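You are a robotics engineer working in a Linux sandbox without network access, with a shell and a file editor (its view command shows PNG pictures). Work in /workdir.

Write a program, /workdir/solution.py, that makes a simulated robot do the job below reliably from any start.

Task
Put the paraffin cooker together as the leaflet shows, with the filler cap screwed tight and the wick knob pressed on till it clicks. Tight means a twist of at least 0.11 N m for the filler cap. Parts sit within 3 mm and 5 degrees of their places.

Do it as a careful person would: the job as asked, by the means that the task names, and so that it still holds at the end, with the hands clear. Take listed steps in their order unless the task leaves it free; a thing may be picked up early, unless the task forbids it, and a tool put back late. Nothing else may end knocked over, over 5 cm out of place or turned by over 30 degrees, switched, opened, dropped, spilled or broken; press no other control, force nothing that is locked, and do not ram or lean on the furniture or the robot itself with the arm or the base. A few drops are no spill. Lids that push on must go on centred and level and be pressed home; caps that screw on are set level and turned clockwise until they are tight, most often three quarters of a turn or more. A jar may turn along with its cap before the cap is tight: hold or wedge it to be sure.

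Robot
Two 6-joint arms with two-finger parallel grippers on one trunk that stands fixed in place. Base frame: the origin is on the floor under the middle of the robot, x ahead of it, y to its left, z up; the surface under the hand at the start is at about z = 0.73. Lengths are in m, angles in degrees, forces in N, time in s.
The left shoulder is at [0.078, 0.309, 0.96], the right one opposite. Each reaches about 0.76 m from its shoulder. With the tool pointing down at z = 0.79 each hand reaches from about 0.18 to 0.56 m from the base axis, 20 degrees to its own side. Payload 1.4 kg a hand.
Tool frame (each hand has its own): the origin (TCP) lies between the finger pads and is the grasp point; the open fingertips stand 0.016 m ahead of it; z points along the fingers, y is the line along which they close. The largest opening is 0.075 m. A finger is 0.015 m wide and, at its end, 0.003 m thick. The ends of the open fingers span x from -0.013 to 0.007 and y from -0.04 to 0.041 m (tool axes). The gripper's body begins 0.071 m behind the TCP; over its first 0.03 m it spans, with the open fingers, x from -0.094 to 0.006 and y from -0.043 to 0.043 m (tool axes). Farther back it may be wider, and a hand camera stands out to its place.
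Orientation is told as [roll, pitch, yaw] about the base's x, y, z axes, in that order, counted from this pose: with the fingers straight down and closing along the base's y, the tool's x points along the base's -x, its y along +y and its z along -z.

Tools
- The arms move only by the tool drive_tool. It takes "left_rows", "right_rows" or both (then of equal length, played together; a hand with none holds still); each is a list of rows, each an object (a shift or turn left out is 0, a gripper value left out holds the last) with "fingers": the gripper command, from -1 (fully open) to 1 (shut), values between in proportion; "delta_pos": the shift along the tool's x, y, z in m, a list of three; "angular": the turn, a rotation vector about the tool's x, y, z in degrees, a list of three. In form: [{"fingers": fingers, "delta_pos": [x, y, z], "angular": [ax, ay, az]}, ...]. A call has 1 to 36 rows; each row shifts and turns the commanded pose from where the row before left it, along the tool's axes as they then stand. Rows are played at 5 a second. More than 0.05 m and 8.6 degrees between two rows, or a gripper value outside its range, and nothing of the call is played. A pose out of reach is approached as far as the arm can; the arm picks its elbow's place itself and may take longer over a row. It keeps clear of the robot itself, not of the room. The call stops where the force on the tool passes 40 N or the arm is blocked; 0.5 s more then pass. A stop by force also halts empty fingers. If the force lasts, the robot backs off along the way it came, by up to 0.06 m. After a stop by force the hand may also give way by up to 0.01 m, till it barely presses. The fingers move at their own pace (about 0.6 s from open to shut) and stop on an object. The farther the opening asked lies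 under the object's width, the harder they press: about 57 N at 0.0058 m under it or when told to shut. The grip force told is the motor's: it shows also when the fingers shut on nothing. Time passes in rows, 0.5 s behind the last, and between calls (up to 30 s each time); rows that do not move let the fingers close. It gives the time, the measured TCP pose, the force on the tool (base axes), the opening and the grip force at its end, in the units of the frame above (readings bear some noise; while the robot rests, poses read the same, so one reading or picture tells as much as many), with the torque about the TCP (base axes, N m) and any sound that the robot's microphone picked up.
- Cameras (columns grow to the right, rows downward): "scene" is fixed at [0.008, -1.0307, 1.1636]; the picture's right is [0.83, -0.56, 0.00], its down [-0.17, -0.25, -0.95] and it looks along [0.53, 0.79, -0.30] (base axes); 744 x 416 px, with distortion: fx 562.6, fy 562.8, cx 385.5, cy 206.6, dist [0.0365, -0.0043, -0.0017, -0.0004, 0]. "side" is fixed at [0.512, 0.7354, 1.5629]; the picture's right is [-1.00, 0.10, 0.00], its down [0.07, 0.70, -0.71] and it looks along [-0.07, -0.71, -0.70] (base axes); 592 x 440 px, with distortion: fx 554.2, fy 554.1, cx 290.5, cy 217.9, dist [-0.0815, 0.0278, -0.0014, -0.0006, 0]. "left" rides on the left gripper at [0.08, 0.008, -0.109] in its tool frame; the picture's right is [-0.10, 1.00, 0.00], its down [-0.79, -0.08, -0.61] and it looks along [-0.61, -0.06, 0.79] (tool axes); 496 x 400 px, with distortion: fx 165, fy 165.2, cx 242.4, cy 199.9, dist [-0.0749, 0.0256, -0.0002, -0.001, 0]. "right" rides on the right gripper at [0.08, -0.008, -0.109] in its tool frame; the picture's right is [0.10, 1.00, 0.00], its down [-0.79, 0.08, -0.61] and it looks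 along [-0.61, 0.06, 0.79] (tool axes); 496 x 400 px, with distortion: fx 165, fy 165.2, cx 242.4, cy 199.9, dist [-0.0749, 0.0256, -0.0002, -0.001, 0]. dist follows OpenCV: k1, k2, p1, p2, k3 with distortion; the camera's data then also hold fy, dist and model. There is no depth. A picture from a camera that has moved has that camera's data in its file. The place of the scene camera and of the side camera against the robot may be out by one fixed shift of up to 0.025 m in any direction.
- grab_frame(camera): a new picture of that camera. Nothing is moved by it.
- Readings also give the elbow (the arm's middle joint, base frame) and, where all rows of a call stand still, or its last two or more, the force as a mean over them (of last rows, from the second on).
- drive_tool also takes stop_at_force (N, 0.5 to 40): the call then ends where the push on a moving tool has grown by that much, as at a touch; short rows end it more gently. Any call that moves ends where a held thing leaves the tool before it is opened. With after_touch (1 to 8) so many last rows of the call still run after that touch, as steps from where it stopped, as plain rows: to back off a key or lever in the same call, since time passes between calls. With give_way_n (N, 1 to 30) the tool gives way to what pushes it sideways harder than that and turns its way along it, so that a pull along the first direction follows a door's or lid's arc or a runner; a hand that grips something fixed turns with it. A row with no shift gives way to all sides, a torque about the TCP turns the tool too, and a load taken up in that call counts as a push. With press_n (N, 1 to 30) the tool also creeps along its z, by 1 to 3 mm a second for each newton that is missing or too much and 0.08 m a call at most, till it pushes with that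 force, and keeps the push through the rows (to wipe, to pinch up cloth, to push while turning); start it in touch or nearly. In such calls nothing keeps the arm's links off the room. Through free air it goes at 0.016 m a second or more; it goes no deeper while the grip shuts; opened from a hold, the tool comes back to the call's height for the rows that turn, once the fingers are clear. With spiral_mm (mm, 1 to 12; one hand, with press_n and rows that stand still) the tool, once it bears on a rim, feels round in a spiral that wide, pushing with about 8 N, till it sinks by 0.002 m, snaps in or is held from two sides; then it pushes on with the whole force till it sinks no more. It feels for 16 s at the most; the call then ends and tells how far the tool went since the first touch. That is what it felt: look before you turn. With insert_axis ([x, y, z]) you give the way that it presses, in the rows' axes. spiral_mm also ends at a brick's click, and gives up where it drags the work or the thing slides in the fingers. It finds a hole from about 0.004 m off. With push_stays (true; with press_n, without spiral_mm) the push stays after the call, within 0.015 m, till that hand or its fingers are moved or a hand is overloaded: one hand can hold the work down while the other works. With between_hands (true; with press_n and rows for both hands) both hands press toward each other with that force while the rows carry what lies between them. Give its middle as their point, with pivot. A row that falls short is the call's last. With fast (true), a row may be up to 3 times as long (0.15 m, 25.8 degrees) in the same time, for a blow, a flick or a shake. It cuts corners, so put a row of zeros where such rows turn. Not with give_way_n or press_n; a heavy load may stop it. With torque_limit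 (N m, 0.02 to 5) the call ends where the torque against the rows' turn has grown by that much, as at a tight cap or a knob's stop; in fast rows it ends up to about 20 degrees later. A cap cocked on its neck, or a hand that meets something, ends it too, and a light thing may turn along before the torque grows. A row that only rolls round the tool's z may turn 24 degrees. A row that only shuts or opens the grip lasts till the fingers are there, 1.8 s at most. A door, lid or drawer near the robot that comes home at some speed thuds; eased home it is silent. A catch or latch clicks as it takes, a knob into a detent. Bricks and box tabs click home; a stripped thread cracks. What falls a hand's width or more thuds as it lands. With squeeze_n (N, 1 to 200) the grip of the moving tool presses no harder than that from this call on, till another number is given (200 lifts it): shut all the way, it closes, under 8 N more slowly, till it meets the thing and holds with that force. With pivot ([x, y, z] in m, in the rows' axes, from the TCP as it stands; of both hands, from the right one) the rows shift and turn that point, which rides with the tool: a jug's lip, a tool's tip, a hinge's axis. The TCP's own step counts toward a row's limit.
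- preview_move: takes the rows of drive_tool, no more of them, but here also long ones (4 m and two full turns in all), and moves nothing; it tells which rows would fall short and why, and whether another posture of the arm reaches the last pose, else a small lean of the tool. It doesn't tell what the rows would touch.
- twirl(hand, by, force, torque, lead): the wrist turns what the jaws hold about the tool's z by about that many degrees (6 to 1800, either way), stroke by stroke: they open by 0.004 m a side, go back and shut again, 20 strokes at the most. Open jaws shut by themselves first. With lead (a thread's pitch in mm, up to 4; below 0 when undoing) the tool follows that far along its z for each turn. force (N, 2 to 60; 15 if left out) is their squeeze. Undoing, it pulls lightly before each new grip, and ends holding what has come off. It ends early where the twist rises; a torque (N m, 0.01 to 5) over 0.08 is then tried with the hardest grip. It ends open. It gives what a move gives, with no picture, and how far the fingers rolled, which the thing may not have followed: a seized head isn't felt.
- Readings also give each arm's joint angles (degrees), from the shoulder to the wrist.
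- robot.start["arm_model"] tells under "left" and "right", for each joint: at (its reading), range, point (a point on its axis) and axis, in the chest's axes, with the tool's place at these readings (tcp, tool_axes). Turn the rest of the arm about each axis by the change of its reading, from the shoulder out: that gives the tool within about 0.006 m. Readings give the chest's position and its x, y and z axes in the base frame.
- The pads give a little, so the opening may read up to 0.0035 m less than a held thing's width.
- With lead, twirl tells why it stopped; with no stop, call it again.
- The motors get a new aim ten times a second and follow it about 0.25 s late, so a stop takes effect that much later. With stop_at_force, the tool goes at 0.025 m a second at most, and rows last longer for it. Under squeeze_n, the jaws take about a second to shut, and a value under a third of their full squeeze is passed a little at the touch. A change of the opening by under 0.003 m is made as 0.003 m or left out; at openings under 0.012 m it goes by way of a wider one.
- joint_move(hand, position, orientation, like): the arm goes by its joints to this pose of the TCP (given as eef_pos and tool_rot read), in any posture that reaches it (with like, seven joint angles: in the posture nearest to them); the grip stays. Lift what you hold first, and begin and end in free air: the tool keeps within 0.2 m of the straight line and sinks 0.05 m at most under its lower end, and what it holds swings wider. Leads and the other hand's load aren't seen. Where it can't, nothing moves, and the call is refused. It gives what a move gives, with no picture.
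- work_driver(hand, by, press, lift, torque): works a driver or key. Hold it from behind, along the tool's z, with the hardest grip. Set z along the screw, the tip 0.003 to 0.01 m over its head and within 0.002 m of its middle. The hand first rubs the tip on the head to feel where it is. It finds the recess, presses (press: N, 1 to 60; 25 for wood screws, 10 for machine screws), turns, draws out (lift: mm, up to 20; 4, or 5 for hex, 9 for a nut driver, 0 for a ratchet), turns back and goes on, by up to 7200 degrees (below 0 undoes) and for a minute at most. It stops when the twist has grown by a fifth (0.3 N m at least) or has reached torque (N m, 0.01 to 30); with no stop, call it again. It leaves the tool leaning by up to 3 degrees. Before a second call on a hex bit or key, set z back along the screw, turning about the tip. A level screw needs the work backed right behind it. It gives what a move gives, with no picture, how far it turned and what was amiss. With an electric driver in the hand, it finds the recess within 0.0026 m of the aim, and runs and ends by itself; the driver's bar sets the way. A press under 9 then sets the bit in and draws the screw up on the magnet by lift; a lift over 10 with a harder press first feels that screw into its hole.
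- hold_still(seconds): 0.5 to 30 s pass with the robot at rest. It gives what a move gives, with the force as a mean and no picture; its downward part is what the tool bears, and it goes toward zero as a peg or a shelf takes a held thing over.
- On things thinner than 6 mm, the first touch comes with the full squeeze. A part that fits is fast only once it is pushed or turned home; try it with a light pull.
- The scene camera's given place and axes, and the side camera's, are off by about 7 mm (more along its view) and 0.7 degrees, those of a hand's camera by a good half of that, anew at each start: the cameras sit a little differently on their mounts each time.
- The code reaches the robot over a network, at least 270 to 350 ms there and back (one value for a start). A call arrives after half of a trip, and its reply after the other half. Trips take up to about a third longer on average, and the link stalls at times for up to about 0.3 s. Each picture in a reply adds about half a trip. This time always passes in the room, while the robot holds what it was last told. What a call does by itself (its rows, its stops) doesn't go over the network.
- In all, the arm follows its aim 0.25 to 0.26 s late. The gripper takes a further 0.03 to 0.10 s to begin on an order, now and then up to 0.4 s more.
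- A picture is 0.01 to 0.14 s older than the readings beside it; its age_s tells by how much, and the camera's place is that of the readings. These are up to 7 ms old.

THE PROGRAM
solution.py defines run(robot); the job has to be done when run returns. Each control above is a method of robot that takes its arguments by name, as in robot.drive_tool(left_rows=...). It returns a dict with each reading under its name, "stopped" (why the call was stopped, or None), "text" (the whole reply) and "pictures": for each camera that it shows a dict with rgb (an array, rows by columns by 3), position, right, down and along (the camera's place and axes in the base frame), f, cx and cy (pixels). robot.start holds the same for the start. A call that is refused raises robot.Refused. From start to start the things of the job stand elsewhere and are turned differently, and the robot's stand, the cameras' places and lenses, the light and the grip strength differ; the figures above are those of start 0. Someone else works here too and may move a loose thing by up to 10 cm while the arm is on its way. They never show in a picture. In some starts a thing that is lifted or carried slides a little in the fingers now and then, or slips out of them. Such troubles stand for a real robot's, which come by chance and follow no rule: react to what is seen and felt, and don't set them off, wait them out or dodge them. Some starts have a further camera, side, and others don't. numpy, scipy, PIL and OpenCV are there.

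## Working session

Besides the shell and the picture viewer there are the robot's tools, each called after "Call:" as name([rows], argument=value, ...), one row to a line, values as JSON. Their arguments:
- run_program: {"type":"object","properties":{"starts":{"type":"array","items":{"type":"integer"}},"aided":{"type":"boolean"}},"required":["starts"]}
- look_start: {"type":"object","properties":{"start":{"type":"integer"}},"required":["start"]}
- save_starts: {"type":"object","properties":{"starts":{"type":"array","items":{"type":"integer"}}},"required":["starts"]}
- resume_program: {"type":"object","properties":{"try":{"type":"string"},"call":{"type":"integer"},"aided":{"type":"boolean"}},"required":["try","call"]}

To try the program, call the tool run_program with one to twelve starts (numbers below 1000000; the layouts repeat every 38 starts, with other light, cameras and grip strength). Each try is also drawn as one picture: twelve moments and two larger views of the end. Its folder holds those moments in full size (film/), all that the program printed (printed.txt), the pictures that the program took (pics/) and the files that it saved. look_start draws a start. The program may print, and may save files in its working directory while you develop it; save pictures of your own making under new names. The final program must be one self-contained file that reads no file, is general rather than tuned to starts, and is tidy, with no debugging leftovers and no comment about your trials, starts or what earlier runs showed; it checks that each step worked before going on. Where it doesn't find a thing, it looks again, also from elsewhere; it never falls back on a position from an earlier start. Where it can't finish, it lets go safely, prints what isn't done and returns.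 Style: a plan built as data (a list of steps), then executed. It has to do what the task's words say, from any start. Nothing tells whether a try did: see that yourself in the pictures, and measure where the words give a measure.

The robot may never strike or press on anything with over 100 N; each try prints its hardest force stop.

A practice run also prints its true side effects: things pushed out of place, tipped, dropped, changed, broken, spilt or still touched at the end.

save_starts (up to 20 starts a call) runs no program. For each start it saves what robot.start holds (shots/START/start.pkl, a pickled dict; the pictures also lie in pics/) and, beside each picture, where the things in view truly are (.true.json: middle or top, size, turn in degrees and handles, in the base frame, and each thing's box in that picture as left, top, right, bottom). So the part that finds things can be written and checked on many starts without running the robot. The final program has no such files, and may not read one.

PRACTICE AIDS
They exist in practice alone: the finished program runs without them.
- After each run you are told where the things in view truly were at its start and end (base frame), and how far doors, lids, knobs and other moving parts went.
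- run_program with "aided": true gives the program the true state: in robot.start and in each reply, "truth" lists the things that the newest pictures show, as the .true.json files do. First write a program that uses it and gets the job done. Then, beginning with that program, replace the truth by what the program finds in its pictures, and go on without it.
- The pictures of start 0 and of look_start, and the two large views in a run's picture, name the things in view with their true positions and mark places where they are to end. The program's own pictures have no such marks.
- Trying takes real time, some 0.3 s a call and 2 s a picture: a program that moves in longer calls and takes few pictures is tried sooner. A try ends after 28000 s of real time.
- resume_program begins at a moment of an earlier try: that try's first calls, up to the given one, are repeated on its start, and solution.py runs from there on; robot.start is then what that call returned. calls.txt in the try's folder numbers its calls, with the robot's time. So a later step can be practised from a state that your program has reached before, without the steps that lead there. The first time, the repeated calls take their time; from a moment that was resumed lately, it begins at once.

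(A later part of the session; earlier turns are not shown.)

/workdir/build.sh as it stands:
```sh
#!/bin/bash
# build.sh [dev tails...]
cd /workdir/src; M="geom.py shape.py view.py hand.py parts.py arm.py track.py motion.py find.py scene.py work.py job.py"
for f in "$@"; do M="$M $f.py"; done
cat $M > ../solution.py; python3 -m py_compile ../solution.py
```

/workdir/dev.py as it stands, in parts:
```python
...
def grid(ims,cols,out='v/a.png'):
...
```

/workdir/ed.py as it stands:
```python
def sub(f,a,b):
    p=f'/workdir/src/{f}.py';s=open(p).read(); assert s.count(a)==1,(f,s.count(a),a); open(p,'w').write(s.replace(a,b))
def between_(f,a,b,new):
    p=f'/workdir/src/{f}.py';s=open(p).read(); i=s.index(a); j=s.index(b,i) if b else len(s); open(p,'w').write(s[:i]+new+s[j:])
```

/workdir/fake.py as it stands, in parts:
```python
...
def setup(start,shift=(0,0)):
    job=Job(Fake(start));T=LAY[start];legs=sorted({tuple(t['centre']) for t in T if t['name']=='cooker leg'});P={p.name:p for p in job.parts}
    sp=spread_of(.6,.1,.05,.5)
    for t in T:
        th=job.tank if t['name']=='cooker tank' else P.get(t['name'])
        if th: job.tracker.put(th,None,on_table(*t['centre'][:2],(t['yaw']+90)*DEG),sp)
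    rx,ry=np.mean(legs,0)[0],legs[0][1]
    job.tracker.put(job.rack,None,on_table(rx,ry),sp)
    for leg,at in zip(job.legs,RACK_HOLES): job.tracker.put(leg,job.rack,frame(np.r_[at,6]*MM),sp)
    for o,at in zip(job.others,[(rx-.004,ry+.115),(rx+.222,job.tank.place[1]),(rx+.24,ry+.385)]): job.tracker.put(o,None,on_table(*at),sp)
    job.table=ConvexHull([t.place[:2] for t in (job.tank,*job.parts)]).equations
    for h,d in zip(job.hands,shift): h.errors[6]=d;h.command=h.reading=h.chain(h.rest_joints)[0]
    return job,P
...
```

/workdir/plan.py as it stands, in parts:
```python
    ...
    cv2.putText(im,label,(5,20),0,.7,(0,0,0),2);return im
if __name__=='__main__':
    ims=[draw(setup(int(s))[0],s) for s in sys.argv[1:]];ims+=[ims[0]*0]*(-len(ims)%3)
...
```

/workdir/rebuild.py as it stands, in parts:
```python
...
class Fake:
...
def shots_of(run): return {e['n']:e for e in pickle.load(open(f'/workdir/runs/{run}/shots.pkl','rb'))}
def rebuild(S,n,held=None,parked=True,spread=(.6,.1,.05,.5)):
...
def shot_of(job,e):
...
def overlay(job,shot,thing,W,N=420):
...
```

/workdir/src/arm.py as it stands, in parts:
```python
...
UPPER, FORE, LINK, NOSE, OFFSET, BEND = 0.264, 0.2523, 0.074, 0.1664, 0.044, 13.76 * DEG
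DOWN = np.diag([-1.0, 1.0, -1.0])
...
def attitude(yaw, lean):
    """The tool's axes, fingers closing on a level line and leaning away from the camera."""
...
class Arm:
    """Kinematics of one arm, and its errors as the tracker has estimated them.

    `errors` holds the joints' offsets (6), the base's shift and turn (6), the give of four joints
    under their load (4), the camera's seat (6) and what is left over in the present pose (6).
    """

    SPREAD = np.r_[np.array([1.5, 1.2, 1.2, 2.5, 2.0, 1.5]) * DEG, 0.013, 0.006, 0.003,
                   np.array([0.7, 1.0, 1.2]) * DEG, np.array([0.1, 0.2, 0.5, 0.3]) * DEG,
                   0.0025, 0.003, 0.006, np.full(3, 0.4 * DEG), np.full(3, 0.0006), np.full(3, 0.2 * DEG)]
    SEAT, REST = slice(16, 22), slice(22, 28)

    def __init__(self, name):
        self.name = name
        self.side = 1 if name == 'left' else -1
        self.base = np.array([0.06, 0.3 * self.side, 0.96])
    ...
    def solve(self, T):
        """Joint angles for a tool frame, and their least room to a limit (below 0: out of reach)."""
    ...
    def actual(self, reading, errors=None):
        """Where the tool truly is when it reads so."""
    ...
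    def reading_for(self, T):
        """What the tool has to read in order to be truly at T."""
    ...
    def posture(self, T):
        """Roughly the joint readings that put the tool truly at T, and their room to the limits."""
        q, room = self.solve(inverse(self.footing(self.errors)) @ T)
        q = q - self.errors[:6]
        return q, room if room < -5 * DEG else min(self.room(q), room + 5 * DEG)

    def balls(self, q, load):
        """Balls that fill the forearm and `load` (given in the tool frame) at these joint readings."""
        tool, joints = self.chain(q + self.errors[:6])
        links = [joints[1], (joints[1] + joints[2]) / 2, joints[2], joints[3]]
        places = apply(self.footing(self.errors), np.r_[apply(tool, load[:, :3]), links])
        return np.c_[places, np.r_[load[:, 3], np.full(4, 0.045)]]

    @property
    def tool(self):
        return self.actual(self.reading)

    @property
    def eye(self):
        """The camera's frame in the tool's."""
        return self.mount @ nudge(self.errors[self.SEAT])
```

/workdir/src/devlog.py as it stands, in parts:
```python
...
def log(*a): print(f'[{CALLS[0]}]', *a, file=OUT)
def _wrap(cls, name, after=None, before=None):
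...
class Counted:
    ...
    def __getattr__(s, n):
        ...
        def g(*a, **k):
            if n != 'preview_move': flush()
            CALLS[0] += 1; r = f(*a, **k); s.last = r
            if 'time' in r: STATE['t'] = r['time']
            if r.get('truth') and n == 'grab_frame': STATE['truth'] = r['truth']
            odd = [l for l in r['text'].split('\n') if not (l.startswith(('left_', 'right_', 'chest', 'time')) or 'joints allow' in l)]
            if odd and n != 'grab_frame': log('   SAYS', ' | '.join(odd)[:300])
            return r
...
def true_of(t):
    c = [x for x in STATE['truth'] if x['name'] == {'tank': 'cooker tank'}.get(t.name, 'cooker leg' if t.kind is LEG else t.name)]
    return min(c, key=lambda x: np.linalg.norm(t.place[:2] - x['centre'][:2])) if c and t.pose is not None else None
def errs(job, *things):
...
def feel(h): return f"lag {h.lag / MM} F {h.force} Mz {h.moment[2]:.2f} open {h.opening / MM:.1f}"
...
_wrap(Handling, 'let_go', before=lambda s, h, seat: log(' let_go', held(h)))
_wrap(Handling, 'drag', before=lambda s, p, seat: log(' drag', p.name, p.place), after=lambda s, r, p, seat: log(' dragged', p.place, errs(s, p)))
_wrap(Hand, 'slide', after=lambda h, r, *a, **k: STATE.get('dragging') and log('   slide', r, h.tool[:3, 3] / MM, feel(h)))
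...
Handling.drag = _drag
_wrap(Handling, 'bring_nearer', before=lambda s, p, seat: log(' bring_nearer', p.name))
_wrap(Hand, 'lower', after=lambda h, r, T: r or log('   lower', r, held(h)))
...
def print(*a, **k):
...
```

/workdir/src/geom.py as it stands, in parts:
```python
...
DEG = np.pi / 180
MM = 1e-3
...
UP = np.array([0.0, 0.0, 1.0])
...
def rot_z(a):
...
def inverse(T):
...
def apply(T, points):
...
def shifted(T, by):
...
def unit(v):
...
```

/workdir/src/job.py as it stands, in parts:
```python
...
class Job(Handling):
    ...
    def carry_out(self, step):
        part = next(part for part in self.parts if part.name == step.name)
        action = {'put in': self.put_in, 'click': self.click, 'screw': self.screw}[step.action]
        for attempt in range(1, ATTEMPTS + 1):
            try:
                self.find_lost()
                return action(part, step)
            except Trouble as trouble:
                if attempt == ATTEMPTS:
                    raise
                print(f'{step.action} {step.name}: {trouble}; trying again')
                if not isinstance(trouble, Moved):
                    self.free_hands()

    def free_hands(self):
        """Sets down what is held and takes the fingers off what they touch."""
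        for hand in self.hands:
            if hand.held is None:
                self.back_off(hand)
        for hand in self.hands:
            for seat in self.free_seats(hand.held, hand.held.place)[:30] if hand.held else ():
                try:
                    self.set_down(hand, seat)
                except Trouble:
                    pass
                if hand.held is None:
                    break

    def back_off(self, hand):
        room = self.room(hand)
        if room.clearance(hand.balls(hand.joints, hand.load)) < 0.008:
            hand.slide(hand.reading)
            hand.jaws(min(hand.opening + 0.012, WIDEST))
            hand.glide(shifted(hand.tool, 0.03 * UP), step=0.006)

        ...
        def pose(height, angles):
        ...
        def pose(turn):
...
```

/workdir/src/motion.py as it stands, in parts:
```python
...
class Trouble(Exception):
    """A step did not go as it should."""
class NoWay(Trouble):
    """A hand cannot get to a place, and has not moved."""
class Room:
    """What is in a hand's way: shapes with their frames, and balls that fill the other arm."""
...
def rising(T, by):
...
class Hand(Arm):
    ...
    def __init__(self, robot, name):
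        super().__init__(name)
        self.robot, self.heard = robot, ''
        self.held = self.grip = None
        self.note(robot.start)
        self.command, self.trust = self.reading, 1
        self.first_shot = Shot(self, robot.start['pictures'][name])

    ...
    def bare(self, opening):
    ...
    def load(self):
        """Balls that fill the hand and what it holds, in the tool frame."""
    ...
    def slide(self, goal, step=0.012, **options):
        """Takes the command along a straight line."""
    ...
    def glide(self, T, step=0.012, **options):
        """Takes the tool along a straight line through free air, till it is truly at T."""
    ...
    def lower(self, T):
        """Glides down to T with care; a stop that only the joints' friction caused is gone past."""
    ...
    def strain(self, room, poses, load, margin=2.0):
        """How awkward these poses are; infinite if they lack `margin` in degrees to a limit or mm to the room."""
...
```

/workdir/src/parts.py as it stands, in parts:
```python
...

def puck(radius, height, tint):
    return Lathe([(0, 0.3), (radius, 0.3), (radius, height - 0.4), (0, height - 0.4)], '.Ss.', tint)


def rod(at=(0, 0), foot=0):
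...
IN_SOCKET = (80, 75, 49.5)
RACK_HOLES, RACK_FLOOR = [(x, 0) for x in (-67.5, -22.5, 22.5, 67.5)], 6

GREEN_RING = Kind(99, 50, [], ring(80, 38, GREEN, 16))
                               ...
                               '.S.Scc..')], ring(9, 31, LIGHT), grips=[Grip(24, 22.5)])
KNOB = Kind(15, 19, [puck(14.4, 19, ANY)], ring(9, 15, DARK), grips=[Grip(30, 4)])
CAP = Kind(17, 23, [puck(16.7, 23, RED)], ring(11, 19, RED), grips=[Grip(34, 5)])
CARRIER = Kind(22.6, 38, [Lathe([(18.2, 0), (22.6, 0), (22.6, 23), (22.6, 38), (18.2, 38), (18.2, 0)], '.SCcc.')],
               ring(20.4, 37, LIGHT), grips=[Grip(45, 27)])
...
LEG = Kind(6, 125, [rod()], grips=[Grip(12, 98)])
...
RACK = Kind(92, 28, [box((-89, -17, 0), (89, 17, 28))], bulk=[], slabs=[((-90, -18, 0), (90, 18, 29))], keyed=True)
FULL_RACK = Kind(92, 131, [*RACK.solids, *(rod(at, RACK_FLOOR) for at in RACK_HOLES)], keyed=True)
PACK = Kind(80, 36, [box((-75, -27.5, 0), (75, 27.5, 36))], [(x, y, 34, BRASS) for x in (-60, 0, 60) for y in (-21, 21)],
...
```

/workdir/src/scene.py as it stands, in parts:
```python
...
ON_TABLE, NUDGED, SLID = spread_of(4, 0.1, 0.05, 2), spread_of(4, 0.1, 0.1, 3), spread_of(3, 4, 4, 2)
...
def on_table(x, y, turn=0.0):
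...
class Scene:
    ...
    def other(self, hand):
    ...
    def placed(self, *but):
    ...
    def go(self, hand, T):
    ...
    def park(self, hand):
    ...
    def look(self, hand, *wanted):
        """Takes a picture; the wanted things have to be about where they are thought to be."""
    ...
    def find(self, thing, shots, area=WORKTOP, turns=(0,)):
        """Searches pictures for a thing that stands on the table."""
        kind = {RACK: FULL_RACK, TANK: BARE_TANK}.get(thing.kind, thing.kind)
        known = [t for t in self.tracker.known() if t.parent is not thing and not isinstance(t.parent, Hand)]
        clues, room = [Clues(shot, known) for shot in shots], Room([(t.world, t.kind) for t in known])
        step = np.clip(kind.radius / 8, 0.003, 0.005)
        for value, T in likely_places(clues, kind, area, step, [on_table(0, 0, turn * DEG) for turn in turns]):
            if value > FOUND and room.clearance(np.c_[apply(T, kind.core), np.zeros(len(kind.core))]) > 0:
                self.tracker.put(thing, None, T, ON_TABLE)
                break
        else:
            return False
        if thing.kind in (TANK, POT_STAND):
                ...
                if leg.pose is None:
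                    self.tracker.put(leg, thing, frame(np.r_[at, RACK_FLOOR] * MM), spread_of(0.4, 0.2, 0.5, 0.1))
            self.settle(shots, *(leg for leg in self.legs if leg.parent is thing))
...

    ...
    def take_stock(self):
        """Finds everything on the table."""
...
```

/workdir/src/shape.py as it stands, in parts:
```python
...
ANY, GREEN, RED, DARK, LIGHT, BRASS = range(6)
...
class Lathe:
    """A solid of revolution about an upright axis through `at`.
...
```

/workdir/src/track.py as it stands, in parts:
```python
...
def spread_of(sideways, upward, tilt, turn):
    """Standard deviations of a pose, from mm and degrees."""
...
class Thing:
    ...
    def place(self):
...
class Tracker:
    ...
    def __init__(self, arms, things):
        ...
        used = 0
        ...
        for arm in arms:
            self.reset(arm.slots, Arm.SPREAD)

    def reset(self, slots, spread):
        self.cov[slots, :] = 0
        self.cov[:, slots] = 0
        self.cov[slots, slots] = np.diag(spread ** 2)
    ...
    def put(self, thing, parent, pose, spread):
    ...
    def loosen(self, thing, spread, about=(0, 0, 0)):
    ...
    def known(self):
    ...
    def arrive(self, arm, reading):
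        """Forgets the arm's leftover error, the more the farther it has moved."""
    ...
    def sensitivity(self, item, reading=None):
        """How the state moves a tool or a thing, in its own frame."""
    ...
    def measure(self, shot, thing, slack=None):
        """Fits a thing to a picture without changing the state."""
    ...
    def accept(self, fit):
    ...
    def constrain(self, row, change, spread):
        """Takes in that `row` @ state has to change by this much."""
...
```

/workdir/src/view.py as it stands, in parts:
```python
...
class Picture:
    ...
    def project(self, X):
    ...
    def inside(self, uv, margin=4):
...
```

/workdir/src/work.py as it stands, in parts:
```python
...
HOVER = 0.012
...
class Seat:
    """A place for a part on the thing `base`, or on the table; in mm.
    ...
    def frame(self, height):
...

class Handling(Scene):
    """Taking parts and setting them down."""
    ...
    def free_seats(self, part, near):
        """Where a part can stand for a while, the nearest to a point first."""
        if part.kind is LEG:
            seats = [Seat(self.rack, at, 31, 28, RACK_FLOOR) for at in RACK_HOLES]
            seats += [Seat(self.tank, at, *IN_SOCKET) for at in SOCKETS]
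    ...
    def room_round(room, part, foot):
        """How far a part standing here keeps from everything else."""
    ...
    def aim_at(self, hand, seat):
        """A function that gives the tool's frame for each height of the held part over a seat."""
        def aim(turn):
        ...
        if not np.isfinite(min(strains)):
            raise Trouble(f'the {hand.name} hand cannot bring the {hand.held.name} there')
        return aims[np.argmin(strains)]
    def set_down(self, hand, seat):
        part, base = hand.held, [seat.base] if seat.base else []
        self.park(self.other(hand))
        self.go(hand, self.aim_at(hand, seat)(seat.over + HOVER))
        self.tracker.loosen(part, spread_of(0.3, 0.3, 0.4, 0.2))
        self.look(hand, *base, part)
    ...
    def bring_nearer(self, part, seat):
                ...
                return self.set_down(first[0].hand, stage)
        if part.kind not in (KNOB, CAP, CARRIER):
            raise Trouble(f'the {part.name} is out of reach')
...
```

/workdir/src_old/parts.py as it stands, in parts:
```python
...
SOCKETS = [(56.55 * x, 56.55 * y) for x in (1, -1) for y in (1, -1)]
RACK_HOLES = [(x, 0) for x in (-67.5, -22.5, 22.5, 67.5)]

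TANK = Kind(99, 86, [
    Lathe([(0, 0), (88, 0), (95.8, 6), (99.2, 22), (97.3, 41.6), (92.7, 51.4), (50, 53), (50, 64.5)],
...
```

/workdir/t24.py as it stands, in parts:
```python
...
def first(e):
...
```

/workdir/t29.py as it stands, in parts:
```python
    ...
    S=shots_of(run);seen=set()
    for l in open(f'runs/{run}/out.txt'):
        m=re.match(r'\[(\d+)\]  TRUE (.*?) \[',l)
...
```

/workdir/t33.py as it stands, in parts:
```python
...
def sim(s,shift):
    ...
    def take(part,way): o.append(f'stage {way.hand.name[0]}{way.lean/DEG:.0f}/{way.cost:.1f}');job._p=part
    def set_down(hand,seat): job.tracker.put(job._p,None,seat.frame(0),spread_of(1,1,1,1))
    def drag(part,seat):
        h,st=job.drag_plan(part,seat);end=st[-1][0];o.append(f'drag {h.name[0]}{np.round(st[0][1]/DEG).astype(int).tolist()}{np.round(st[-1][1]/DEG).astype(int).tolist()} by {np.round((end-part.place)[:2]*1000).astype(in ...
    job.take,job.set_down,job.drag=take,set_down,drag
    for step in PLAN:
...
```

```bash
cd /workdir && export OMP_NUM_THREADS=1; cat > t39.py <<'E'
exec(open('rebuild.py').read())
for run,ns in (('013_start43',(57,141,167,181,184,212,215)),('013_start48',(57,62,178)),('010_start7',(83,88)),('013_start60',(215,218,228,231))):
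    S=shots_of(run)
    for n in ns:
        e=S[n];a=Arm(e['hand']);a.errors=e['errors'];T=a.actual(e['reading']);R=T[:3,:3]
        w = T[:3, 3] - NOSE * R[:, 2] - OFFSET * R[:, 0] - a.base
        local = rot_z(-np.arctan2(w[1], w[0])) @ R; pitch = np.arctan2(local[0, 2], local[2, 2]) % (2 * np.pi)
        r, z = np.hypot(w[0], w[1]) - 0.02 - LINK * np.sin(pitch), w[2] - LINK * np.cos(pitch)
        k=[t for t in e['truth'] if t['name']==('wick knob' if '60' not in run else 'filler cap')]
        nm='wick knob' if '60' not in run else 'filler cap'
        print(run,n,'beyond',round((np.hypot(r,z)-UPPER-FORE)/MM,1),'read q2',round(a.solve(e['reading'])[0][2]/DEG),e['fits'][:2],(e['things'][nm][:2,3]-k[0]['centre'][:2])/MM if k and nm in e['things'] else '')
E
python3 t39.py; python3 show.py 3 013_start60:cap:120:215,218,231 010_start7:knob:120:83,88
```

```text
013_start43 57 beyond 10.1 read q2 35 ['knob:53/0.14/2.6', 'knob~:52/0.14/2.3'] 
013_start43 141 beyond 5.6 read q2 37 ['knob:51/0.49/3.9', 'knob~:51/0.49/3.3'] [ 7.96 -3.84]
013_start43 167 beyond 1.0 read q2 40 ['knob:53/0.69/1.1', 'knob~:53/0.70/1.1'] [-3.1  -0.57]
013_start43 181 beyond 0.0 read q2 40 ['knob:52/0.70/2.5', 'knob~:51/0.70/2.0'] [ 0.12 -0.68]
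013_start43 184 beyond 6.0 read q2 34 ['knob:57/0.22/1.5', 'knob~:50/0.39/4.5'] 
013_start43 212 beyond -0.2 read q2 41 ['knob:56/0.60/1.6', 'knob~:56/0.60/1.5'] [-5.72  0.64]
013_start43 215 beyond 0.1 read q2 41 ['knob:27/0.48/2.5', 'knob~:27/0.57/2.8'] [-8.44  0.21]
013_start48 57 beyond 3.8 read q2 29 ['knob:57/0.72/1.2', 'knob~:57/0.72/1.0'] [3.13 7.89]
013_start48 62 beyond 5.0 read q2 27 ['knob:63/0.63/2.1', 'knob~:60/0.64/0.9'] [2.65 8.25]
013_start48 178 beyond -0.5 read q2 31 ['tank:264/0.67/1.6', 'tank~:264/0.67/1.1'] [2.66 1.7 ]
010_start7 83 beyond -21.3 read q2 41 ['knob:53/0.19/2.0', 'knob~:50/0.72/4.1'] [-2.41  1.14]
010_start7 88 beyond -7.3 read q2 21 ['knob:58/0.68/2.9', 'knob~:58/0.69/0.5'] [-3.56  0.66]
013_start60 215 beyond -11.1 read q2 33 ['cap:64/0.60/0.2', 'cap~:64/0.60/0.2'] [-0.68 -0.84]
013_start60 218 beyond -10.3 read q2 32 ['cap:64/0.32/1.6', 'cap~:64/0.32/1.5'] 
013_start60 228 beyond -13.3 read q2 36 ['cap:63/0.56/0.6', 'cap~:63/0.56/0.5'] [-0.16 -0.8 ]
013_start60 231 beyond -10.0 read q2 31 ['cap:64/0.30/0.8', 'cap~:64/0.30/0.8'] 
```

View /workdir/v/a.png

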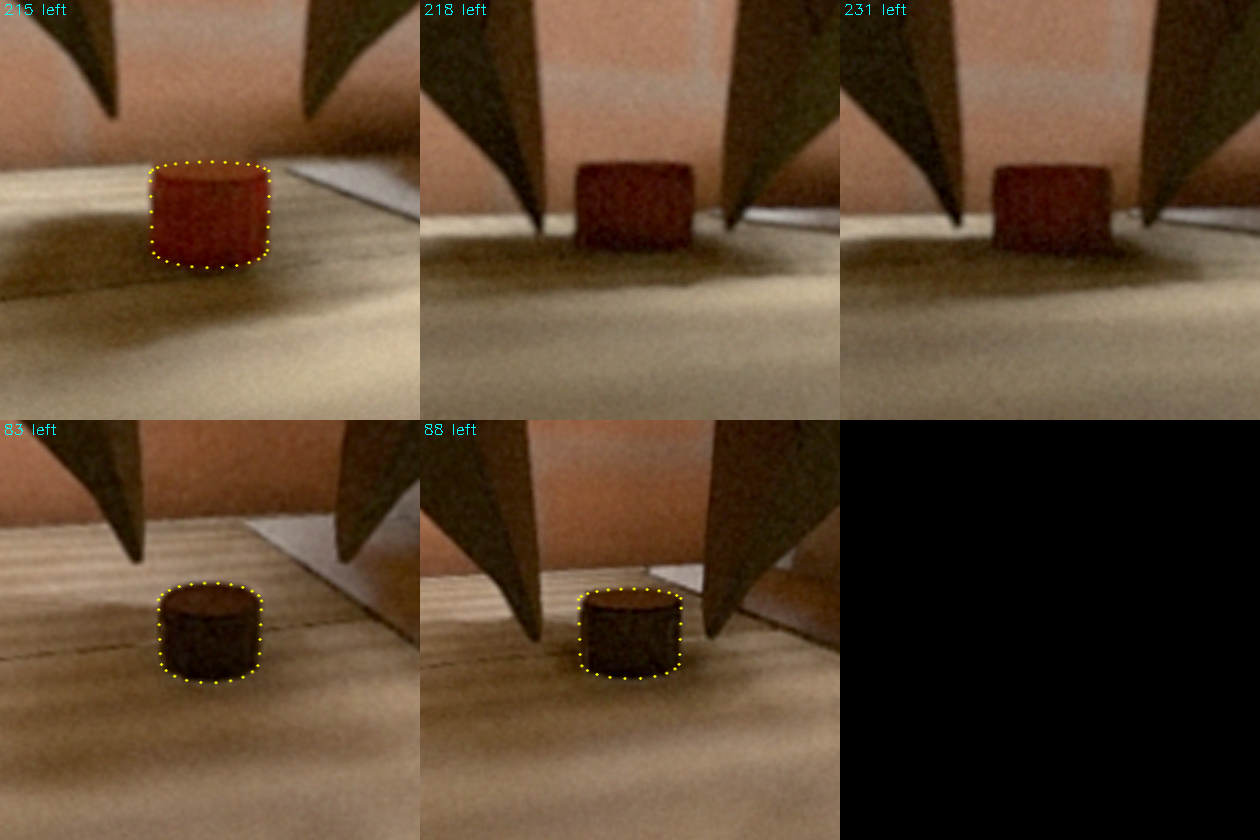

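```bash
cd /workdir && export OMP_NUM_THREADS=1; cat > t40.py <<'E'
import glob
exec(open('rebuild.py').read())
A=[]
for d in sorted(glob.glob('runs/01[0-3]_*')):
    try: S=shots_of(d[5:])
    except Exception: continue
    es=[e for e in S.values() if 'things' in e and len(e['things'])>12]
    if len(es)<3: continue
    e0=es[1]; P=[];Q=[]
    for t in e0['truth']:
        n={'cooker tank':'tank'}.get(t['name'],t['name'])
        if n in e0['things'] and 'pack' not in n and np.linalg.norm(e0['things'][n][:2,3]-t['centre'][:2])<.02: P.append(e0['things'][n][:2,3]);Q.append(t['centre'][:2])
    P,Q=np.array(P),np.array(Q);p,q=P-P.mean(0),Q-Q.mean(0);th=np.arctan2((p[:,0]*q[:,1]-p[:,1]*q[:,0]).sum(),(p*q).sum())
    W=frame(np.r_[Q.mean(0)-rot_z(th)[:2,:2]@P.mean(0),0],rot_z(th))
    for h in ('left','right'):
        x=[e for e in S.values() if e['hand']==h and 'errors' in e and e['n']>=e0['n']]
        if x:
            a=Arm(h);a.errors=x[min(6,len(x)-1)]['errors'].copy();a.errors[22:]=0;A.append((d[5:],a,W))
print(len(A))
def err(x,y,z,lean=0): return np.array([(W@a.actual(T:=frame((x,y*a.side,z),attitude(0,lean*DEG))))[:3,3]-T[:3,3] for _,a,W in A])*[1,1,1]/MM
for lean in (0,20):
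  for x in (.3,.45):
    for y in (.1,.3):
        for z in (.78,.96):
            E=err(x,y,z,lean);print(lean,x,y,z,'mean',E.mean(0),'std',E.std(0))
E=err(.35,.3,.85)
for (n,a,W),e in zip(A,E): print(n,a.name[0],e,a.errors[:6]/DEG,a.errors[6:9]/MM)
E
python3 t40.py | cut -c1-150
```

```text
32
0 0.3 0.1 0.78 mean [ 1.4   0.72 -0.01] std [1.59 7.41 1.59]
0 0.3 0.1 0.96 mean [-0.12  0.97 -0.07] std [1.71 6.87 1.39]
0 0.3 0.3 0.78 mean [0.81 0.28 1.37] std [1.29 1.61 1.38]
0 0.3 0.3 0.96 mean [-0.71  0.32  1.28] std [0.9  1.46 1.03]
0 0.45 0.1 0.78 mean [0.54 0.49 0.05] std [0.87 5.53 1.5 ]
0 0.45 0.1 0.96 mean [-0.11  0.49  0.04] std [1.3  4.75 1.58]
0 0.45 0.3 0.78 mean [0.1  0.27 1.31] std [1.03 1.44 1.36]
0 0.45 0.3 0.96 mean [-0.64  0.31  1.3 ] std [0.76 1.19 1.17]
20 0.3 0.1 0.78 mean [ 1.37  0.9  -0.04] std [2.26 8.55 2.84]
20 0.3 0.1 0.96 mean [-0.47  1.2  -0.18] std [2.42 8.   3.14]
20 0.3 0.3 0.78 mean [0.43 0.29 1.15] std [1.4  1.62 3.16]
20 0.3 0.3 0.96 mean [-1.36  0.32  0.92] std [1.   1.47 3.55]
20 0.45 0.1 0.78 mean [0.29 0.69 0.1 ] std [1.03 6.27 3.11]
20 0.45 0.1 0.96 mean [-0.78  0.86  0.04] std [1.11 5.59 3.26]
20 0.45 0.3 0.78 mean [-0.27  0.28  1.26] std [1.24 1.45 3.23]
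20 0.45 0.3 0.96 mean [-1.36  0.31  1.16] std [1.01 1.19 3.44]
010_start2 l [-0.49  0.23  1.82] [ 0.13 -0.    0.2  -0.53  0.15 -1.71] [-7.53  1.14 -0.95]
010_start2 r [-0.86 -0.14  1.01] [-0.41  0.84  0.    1.36  0.76  0.61] [ 0.13 -0.05 -1.9 ]
010_start36 l [0.05 1.63 1.68] [-0.39  1.06  0.21 -2.28  1.86 -0.89] [-16.45  -0.47   0.64]
010_start36 r [ 2.02 -2.11  0.15] [-0.1   0.97 -0.73  4.51 -1.33 -1.8 ] [ 6.56  1.17 -5.85]
010_start37 l [-1.24  1.32  3.09] [ 0.28  0.93  0.6   1.29 -1.48 -1.01] [ 3.62 -0.99  0.87]
010_start37 r [ 2.06  0.28 -0.27] [-0.33  0.87 -0.04 -2.32  0.15  0.89] [-14.07  -3.     0.28]
010_start6 l [0.38 1.07 0.12] [-0.66  0.78  0.38  0.93  0.84  0.19] [ 9.35 -0.46 -2.82]
010_start6 r [-0.04 -0.98  1.56] [-0.57  0.92  0.34  2.94 -0.47 -3.4 ] [ 7.29  1.29 -1.44]
010_start7 l [0.83 0.84 0.46] [-0.26 -0.18  0.01 -0.81  0.78 -2.  ] [-6.26  1.5  -3.55]
010_start7 r [ 1.2  -1.8   0.96] [ 0.21  1.42 -1.2   0.86 -1.93  1.33] [-4.11 -0.14 -1.8 ]
010_start8 l [0.09 0.49 1.05] [ 0.41  0.11  0.41 -3.51 -0.69 -5.22] [-19.47   3.01  -0.03]
010_start8 r [-0.02 -0.44 -0.1 ] [-0.19  1.5  -0.11  0.81  0.79 -0.64] [-0.3  -1.   -2.21]
013_start42 l [ 0.45 -0.14  1.3 ] [ 1.21  0.18 -0.2  -3.79 -1.94  2.11] [-28.78   4.06  -0.41]
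013_start42 r [ 1.54 -0.8  -0.55] [ 0.32  0.77 -0.49 -1.79  1.2   0.53] [-8.56  3.65 -1.78]
013_start43 l [-1.85  1.19  3.41] [-0.06  0.04  0.88  4.42 -0.09  1.6 ] [19.11 -1.88 -1.27]
013_start43 r [-0.63 -2.17  1.33] [ 0.21  1.23 -0.31  0.6  -1.53 -1.05] [-0.48 -1.42  1.03]
013_start48 l [-1.84  1.49  2.9 ] [ 0.41 -0.12  0.72  2.47  0.15 -0.33] [ 9.25 -0.51 -0.65]
013_start48 r [-0.73  0.03  1.69] [ 0.14  1.09 -0.89  1.76  1.13 -0.35] [ 6.98 -2.8  -0.18]
013_start52 l [-1.    2.19  1.87] [-0.35  0.41  0.6   1.4   0.28 -0.46] [10.79  3.89 -0.33]
013_start53 l [-0.93  3.09  3.98] [-0.17  0.28  0.67  3.01  0.68  0.17] [11.85  0.17  0.72]
013_start53 r [-0.43 -1.16  0.61] [-0.1   1.56 -0.07  0.44  0.05  1.04] [-0.61 -3.54 -0.53]
013_start55 l [0.96 0.76 1.47] [ 0.24  0.1  -0.4  -1.19 -0.58 -1.95] [-13.49   4.54  -0.28]
013_start60 l [-0.59  1.21  1.77] [-0.2  -0.16  0.18 -0.17  1.44 -1.94] [-4.45 -1.17 -0.06]
013_start61 l [0.86 0.66 1.17] [-0.47 -0.89  0.66  0.11  1.7  -2.48] [ 0.29  1.35 -2.36]
013_start61 r [ 0.49 -1.39  0.33] [-0.11  1.63 -0.39  0.39 -2.19 -0.24] [-6.59  4.04 -1.34]
013_start63 l [-0.61  0.9   1.61] [ 0.47  0.03  0.56 -1.24 -0.39  2.8 ] [-7.11 -0.79 -0.29]
013_start65 l [-2.04  3.36  3.07] [-0.57 -0.75  0.59  6.86  0.22 -5.09] [39.38  4.3  -5.43]
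013_start65 r [ 0.5  -1.35  0.17] [-0.44  1.56 -0.19 -1.64  0.5   4.86] [-1.34 -8.35 -1.2 ]
013_start72 l [0.79 1.29 1.64] [ 0.13  0.17 -0.25 -3.01  0.43  1.39] [-16.78  -0.33   1.27]
013_start72 r [ 0.53 -1.65  1.87] [-0.26  1.02  0.15  0.49  0.96  0.81] [ 1.73 -2.53  0.05]
013_start75 l [-0.22  0.61  3.91] [ 0.59  0.77  0.35  1.56 -1.44 -0.94] [-0.2  -0.17 -0.18]
013_start75 r [1.29 0.85 0.61] [-0.12  0.76  0.14 -2.32  0.28  0.56] [-13.15  -1.37   0.41]
```

```bash
cd /workdir && export OMP_NUM_THREADS=1; cat > t41.py <<'E'
exec(open('rebuild.py').read())
S=shots_of('013_start60');ims=[]
for n0,n in ((215,218),(228,231)):
  for tint in (RED,ANY):
    CAP.solids[0].tint=tint
    job,hand,T=rebuild(S,n0);sh=shot_of(job,S[n]);job.tracker.arrive(hand,sh.reading);cap=T['filler cap']
    f=job.tracker.measure(sh,cap,NUDGED);print(f.count,f.quality,f.surprise,f.shift/MM);job.tracker.loosen(cap,NUDGED);job.tracker.accept(f);ims.append(overlay(job,sh,cap,.07))
grid(ims,2)
E
python3 t41.py
```

```text
64 0.32387934282619746 0.5176482898960403 [-0.   -0.26  1.19  0.23 -2.05 -0.14]
64 0.616986250046206 0.6602856827211979 [-1.71  0.32  0.97  0.66 -1.15  0.13]
64 0.3049309607476783 0.3500409005757057 [-0.77  0.39  0.56  0.37 -0.88  0.15]
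64 0.5865940003543911 0.5758226607462754 [-1.97  0.79  0.4   0.82 -0.16  0.33]
```

View /workdir/v/a.png

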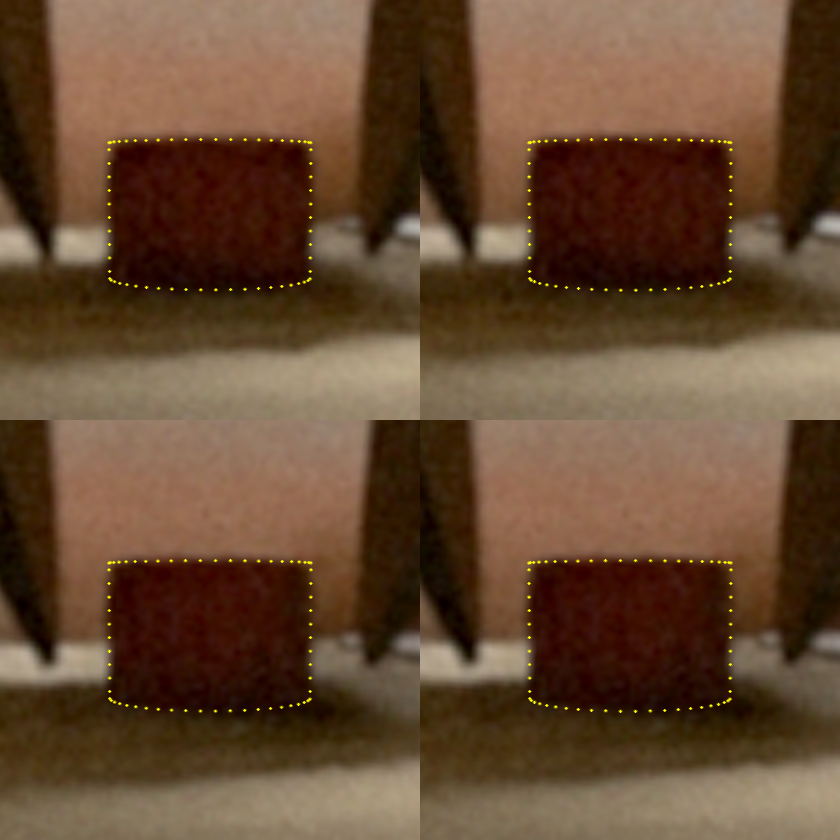

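```bash
cd /workdir && export OMP_NUM_THREADS=1; cat runs/013_start65/pics/000_left.json | head -c 600; echo; python3 - <<'E'
from ed import *
sub('parts','puck(16.7, 23, RED)','puck(16.7, 23)')
sub('parts','puck(14.4, 19, ANY)','puck(14.4, 19)')
sub('parts','''def puck(radius, height, tint):
    return Lathe([(0, 0.3), (radius, 0.3), (radius, height - 0.4), (0, height - 0.4)], '.Ss.', tint)''','''def puck(radius, height):
    return Lathe([(0, 0.3), (radius, 0.3), (radius, height - 0.4), (0, height - 0.4)], '.Ss.')''')
sub('arm','np.array([1.5, 1.2, 1.2, 2.5, 2.0, 1.5]) * DEG, 0.013, 0.006, 0.003,','np.array([1.2, 1.2, 1.2, 2.8, 1.8, 2.3]) * DEG, 0.03, 0.015, 0.006,')
sub('track','''            self.reset(arm.slots, Arm.SPREAD)
''','''            self.reset(arm.slots, Arm.SPREAD)
            # Straight ahead of the shoulder the errors of the joints and of the base cancel in position.
            for row in self.sensitivity(arm, frame(arm.base + (0.35, 0, -0.06), DOWN))[:3]:
                self.constrain(row, 0, 0.002)
''')
E
cat > replay.py <<'E'
"""replay.py runs... : the stock-taking on logged survey shots"""
import json
exec(open('rebuild.py').read())
def live(run):
    S=shots_of(run);n=int([l for l in open(f'runs/{run}/out.txt') if 'STOCK' in l][0].split(']')[0][1:])
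    F=Fake(0)
    for h in ('left','right'):
        d=json.load(open(f'runs/{run}/pics/000_{h}.json'));d['rgb']=cv2.imread(f'runs/{run}/pics/000_{h}.png')[...,::-1];F.start['pictures'][h]=d
    job=Job(F);es=[e for e in S.values() if e['n']<=n and 'png' in e][:14]
    for h in job.hands:
        e=next(e for e in es if e['hand']==h.name);h.mount=inverse(e['reading'])@e['told']
    shots=[shot_of(job,e) for e in es];job.survey=lambda v:shots;job.views=lambda o=0:0
    job.find_lost=lambda:None
    return job,shots,es[-1]['truth']
if __name__=='__main__':
  for run in sys.argv[1:]:
    job,shots,truth=live(run);t=time.time()
    try: job.take_stock()
    except Exception as e: print(run,'ERR',repr(e))
    o=[]
    for th in job.tracker.known():
        c=[x for x in truth if x['name']=={'tank':'cooker tank'}.get(th.name,'cooker leg' if th.kind is LEG else th.name)]
        if c: o.append(min((th.place[:2]-x['centre'][:2] for x in c),key=np.linalg.norm)/MM)
    o=np.array(o);print(run,len(o),'mean',o.mean(0),'max',np.abs(o).max(0),[t.name for t in job.tracker.things if t.lost],round(time.time()-t),flush=True)
E
(python3 replay.py 013_start65 013_start42 013_start43 010_start8 013_start55 013_start63 > v/r1.txt &) ; python3 replay.py 013_start48 013_start72 010_start36 013_start75 013_start61 013_start60; sleep 20; cat v/r1.txt
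```

```text
{"position": [0.1872, 0.4602, 1.0707], "right": [0.0993, 0.9951, 0.0031], "down": [0.791, -0.0808, 0.6064], "along": [0.6037, -0.0577, -0.7952], "f": 165.0, "cx": 242.4, "cy": 199.9, "fy": 165.2, "dist": [-0.0749, 0.0256, -0.0002, -0.001, 0], "model": "radial", "age_s": 0.036}
013_start48 15 mean [2.47 2.89] max [7.32 5.17] [] 81
013_start72 15 mean [0.52 1.07] max [2.77 2.46] [] 66
010_start36 15 mean [-0.17 -2.78] max [3.84 4.39] [] 66
013_start75 15 mean [ 0.32 -1.32] max [1.42 3.18] [] 81
013_start61 15 mean [-0.93 -1.21] max [ 2.15 11.04] [] 68
013_start60 15 mean [1.22 1.02] max [4.   3.41] ['second leaflet'] 62
013_start65 15 mean [ 3.52 -0.74] max [5.59 3.89] [] 69
013_start42 15 mean [0.3  1.92] max [2.15 2.72] [] 69
013_start43 15 mean [ 0.67 -0.08] max [1.57 3.89] [] 78
010_start8 15 mean [0.39 0.53] max [2.55 2.32] [] 67
013_start55 15 mean [1.03 2.93] max [2.54 5.  ] ['second leaflet'] 62
013_start63 15 mean [ 3.4  -0.09] max [5.59 3.17] [] 57
```

```bash
cd /workdir && grep -n "STIFFNESS\|cancel in position\|def press\|puck(" src/*.py | cut -c1-150; cp -r src src_013b 2>/dev/null; ls runs | tail -4
```

```text
src/arm.py:7:STIFFNESS = np.array([400, 400, 220, 18, 18, 18])  # N m / rad
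src/motion.py:172:    def press(self, forces, done):
src/motion.py:180:        bend = -(tips[1:, 2] - tips[0, 2]) / 1e-5 / STIFFNESS
src/parts.py:62:def puck(radius, height):
src/parts.py:91:KNOB = Kind(15, 19, [puck(14.4, 19)], ring(9, 15, DARK), grips=[Grip(30, 4)])
src/parts.py:92:CAP = Kind(17, 23, [puck(16.7, 23)], ring(11, 19, RED), grips=[Grip(34, 5)])
src/track.py:153:            # Straight ahead of the shoulder the errors of the joints and of the base cancel in position.
013_start75
014_start43
015_start65
016_start65
```

```bash
cd /workdir && export OMP_NUM_THREADS=1; python3 - <<'E'
from ed import *
sub('arm','''        q = q - self.errors[:6]
        return q, room if room < -5 * DEG else min(self.room(q), room + 5 * DEG)
''','''        q = q - self.errors[:6]
        if room < -5 * DEG:
            return q, room
        stretch = self.solve(T)[0][2] - STRETCHED if q[2] < 75 * DEG else np.inf
        return q, min(self.room(q), room + 5 * DEG, 0.3 * stretch)
''')
sub('arm','''STIFFNESS =''','''STRETCHED = 28 * DEG  # the elbow's true angle under which the arm gets unsteady
STIFFNESS =''')
between_('work','''        if part.kind not in (KNOB, CAP, CARRIER):''',None,'''        self.rake(part, seat)

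    def rake_goals(self, part, seat):
        """Places on straight, free lines from a part where a hand could take it; the best first."""
        things, goals = Room(self.placed(part)), []
        least = min(self.room_round(things, part, part.place), 0.008)
        for bearing in np.arange(105, 256, 15) * DEG:
            for far in np.arange(0.02, 0.17, 0.02):
                goal = part.place + far * rot_z(bearing)[:, 0]
                if self.room_round(things, part, goal) < least:
                    break
                ways = self.ways(part, seat, frame(goal))
                if ways:
                    goals.append((ways[0].cost + 20 * far, goal))
                    if ways[0].cost < 4.5:
                        break
        return [goal for _, goal in sorted(goals, key=lambda entry: entry[0])]

    def rake_plan(self, part, seat):
        """A goal for the part, a leg with its hole and the way to take it, and the hand's attitude for raking."""
        holes = {leg: Seat(self.rack, leg.pose[:2, 3] / MM, *IN_RACK) for leg in self.legs if leg.parent is self.rack}
        takes = [(leg, way) for leg in holes for way in self.ways(leg, holes[leg]) if way.lean > 25 * DEG]
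        for goal in self.rake_goals(part, seat)[:10]:
            plans = []
            for leg, way in takes:
                hand, held = way.hand, inverse(way.grip.tool(np.zeros(3), 0, way.lean))
                room, load = self.room(hand, part, leg, parked=True), hand.laden(way.grip.width, LEG, held)
                outward = np.arctan2(*(part.place - hand.base)[1::-1])
                for aside, slant in itertools.product(np.arange(-40, 41, 10) * DEG, np.array([10, 20, 30]) * DEG):
                    R = attitude(outward + aside, way.lean + slant)
                    poses = [raking(part.kind, foot, unit(goal - part.place), R, held) for foot in
                             np.linspace(part.place - 0.012 * unit(goal - part.place), goal, 4)]
                    cost = hand.strain(room, [*poses, *rising(poses[0], part.kind.height + HOVER)], load, 3)
                    if np.isfinite(cost) and hand.sees(poses[0], part.place):
                        plans.append((cost + way.cost + 2 * slant, goal, leg, holes[leg], way, R))
            if plans:
                return min(plans, key=lambda plan: plan[0])[1:]
        raise Trouble(f'the {part.name} is out of reach')

    def rake(self, part, seat):
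        """Draws a part within reach, stroke by stroke, with a leg that then goes back into the rack."""
        goal, leg, hole, way, R = self.rake_plan(part, seat)
        hand, height = way.hand, (part.kind.height + HOVER) * UP

        def behind(gap):
            toward = unit(goal - part.place)
            return raking(part.kind, part.place - gap * toward, toward, R, leg.pose)

        self.take(leg, way)
        self.go(hand, shifted(behind(0.012), height))
        self.look(hand, leg)
        if not hand.lower(behind(0.012)):
            raise Trouble(f'the leg met something on the way down to the {part.name}')
        for _ in range(8):
            self.look(hand, part, leg)
            left = goal - part.place
            stroke = min(np.linalg.norm(left), 0.03)
            if stroke < 0.012:
                break
            hand.glide(behind(0.005), step=0.005)
            hand.slide(hand.reading_for(behind(-stroke)), 0.004)
            hand.slide(hand.reading_for(behind(0.005 - stroke)), 0.004)
            self.tracker.put(part, None, shifted(part.world, stroke * unit(left)), ON_TABLE)
        hand.glide(shifted(hand.tool, height), step=0.006)
        self.set_down(hand, hole)
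''')
sub('work','''class Handling(Scene):''','''def raking(kind, foot, toward, R, held):
    """The tool's frame, with axes R, that puts the end of a held leg against the back of a part."""
    axis, rim = R @ held[:3, 2], 2 * kind.bulk[0, 5]
    touch = foot - (kind.radius + LEG.radius) * toward + rim * UP
    return frame(touch - axis * (rim - 0.006) / axis[2] - R @ held[:3, 3], R)


class Handling(Scene):''')
sub('work','Seat(self.rack, at, 31, 28, RACK_FLOOR)','Seat(self.rack, at, *IN_RACK)')
sub('parts','''RACK_HOLES, RACK_FLOOR = [(x, 0) for x in (-67.5, -22.5, 22.5, 67.5)], 6
''','''RACK_HOLES = [(x, 0) for x in (-67.5, -22.5, 22.5, 67.5)]
IN_RACK = (31, 28, 6)
''')
sub('parts','rod(at, RACK_FLOOR)','rod(at, IN_RACK[2])')
sub('scene','np.r_[at, RACK_FLOOR]','np.r_[at, IN_RACK[2]]')
between_('motion','''    @property
    def load(self):''','''    @property
    def joints(self):''','''    def laden(self, opening, kind, pose):
        return np.r_[self.bare(opening), np.c_[apply(pose, kind.balls[:, :3]), kind.balls[:, 3]]]

    @property
    def load(self):
        """Balls that fill the hand and what it holds, in the tool frame."""
        return self.bare(self.opening) if self.held is None else self.laden(self.opening, self.held.kind, self.held.pose)

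    def sees(self, T, point):
        """Whether a point is in the picture with the tool at T."""
        X, picture = apply(inverse(T @ self.eye), point), self.first_shot.picture
        return X[2] > 0 and picture.inside(picture.project(X), 12)

''')
between_('job','''        for hand in self.hands:
            for seat in self.free_seats(hand.held''','''    def back_off''','''        for hand in self.hands:
            tries = 0
            for seat in self.free_seats(hand.held, hand.held.place) if hand.held not in (None, keep) else ():
                try:
                    self.set_down(hand, seat)
                except NoWay:
                    continue
                except Trouble:
                    tries += 1
                if hand.held is None or tries == 4:
                    break

''')
sub('job','''    def free_hands(self):
        """Sets down what is held and takes the fingers off what they touch."""''','''    def free_hands(self, keep=None):
        """Sets down what is held, but for `keep`, and takes the fingers off what they touch."""''')
sub('job','''                if not isinstance(trouble, Moved):
                    self.free_hands()
''','''                self.free_hands(part if isinstance(trouble, Moved) else None)
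''')
sub('work',"raise Trouble(f'the {hand.name} hand cannot bring","raise NoWay(f'the {hand.name} hand cannot bring")
sub('work','''        part, base = hand.held, [seat.base] if seat.base else []
        self.park(self.other(hand))
        self.go(hand, self.aim_at(hand, seat)(seat.over + HOVER))
''','''        part, base, aim = hand.held, [seat.base] if seat.base else [], self.aim_at(hand, seat)
        self.park(self.other(hand))
        self.go(hand, aim(seat.over + HOVER))
''')
between_('devlog',"_wrap(Handling, 'drag'","_wrap(Handling, 'bring_nearer'",'''_wrap(Handling, 'rake_plan', after=lambda s, r, p, seat: log(' rake', p.name, p.place / MM, 'to', r[0] / MM, r[1].name, f'lean {np.arccos(-r[4][2, 2]) / DEG:.0f}'))
_wrap(Handling, 'rake', after=lambda s, r, p, seat: log(' raked', p.place / MM, errs(s, p)))
_wrap(Hand, 'slide', after=lambda h, r, *a, **k: STATE.get('dragging') and log('   slide', r, h.tool[:3, 3] / MM, feel(h)))
''')
sub('devlog',"if odd and n != 'grab_frame'","odd = [l for l in odd if not l.startswith('stops so far')]\n            if odd and n != 'grab_frame'")
s=open('t33.py').read()
i=s.index("    def drag(");j=s.index("    job.take,job")
s=s[:i]+'''    def drag(part,seat):
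        end,leg,hole,way,R=job.rake_plan(part,seat);o.append(f'rake {way.hand.name[0]} {leg.name} {way.lean/DEG:.0f}->{np.arccos(-R[2,2])/DEG:.0f} by {np.round((end-part.place)[:2]*1000).astype(int).tolist()}');job.tracker.put(part,None,on_table(*end[:2]),spread_of(1,1,1,1))
'''+s[j:].replace('job.drag=','job.rake=')
open('t33.py','w').write(s)
s=open('fake.py').read().replace("h.errors[6]=d;","h.errors[6]=d;h.errors[3]=d/.26;")
open('fake.py','w').write(s)
E
./build.sh devlog; (python3 t33.py 0 5 7 10 14 22 24 25 26 31 17 15 > v/r1.txt 2>&1 &) ; python3 t33.py -0.02 5 7 10 14 22 24 25 26 31; sleep 30; cat v/r1.txt
```

```text
5 -20 wicknob rake l leg 1 48->68 by [-58, 16] -> l48/4.4 8s;
10 -20 wicknob rake l leg 1 48->68 by [-42, 42] -> l48/4.1 9s;
14 -20 wicknob rake l leg 1 42->72 by [-60, 0] -> l48/4.6 12s;
22 -20 filcap rake l leg 1 42->72 by [-100, 0] -> l42/3.6 9s;
5 0 wicknob rake l leg 1 48->68 by [-58, 16] -> l48/4.0 13s;
10 0 wicknob rake l leg 1 48->68 by [-19, 5] -> l48/4.6 14s;
14 0 wicknob rake l leg 1 42->72 by [-60, 0] -> l48/4.0 14s;
22 0 filcap rake l leg 1 42->72 by [-77, 21] -> l42/4.0 13s;
```

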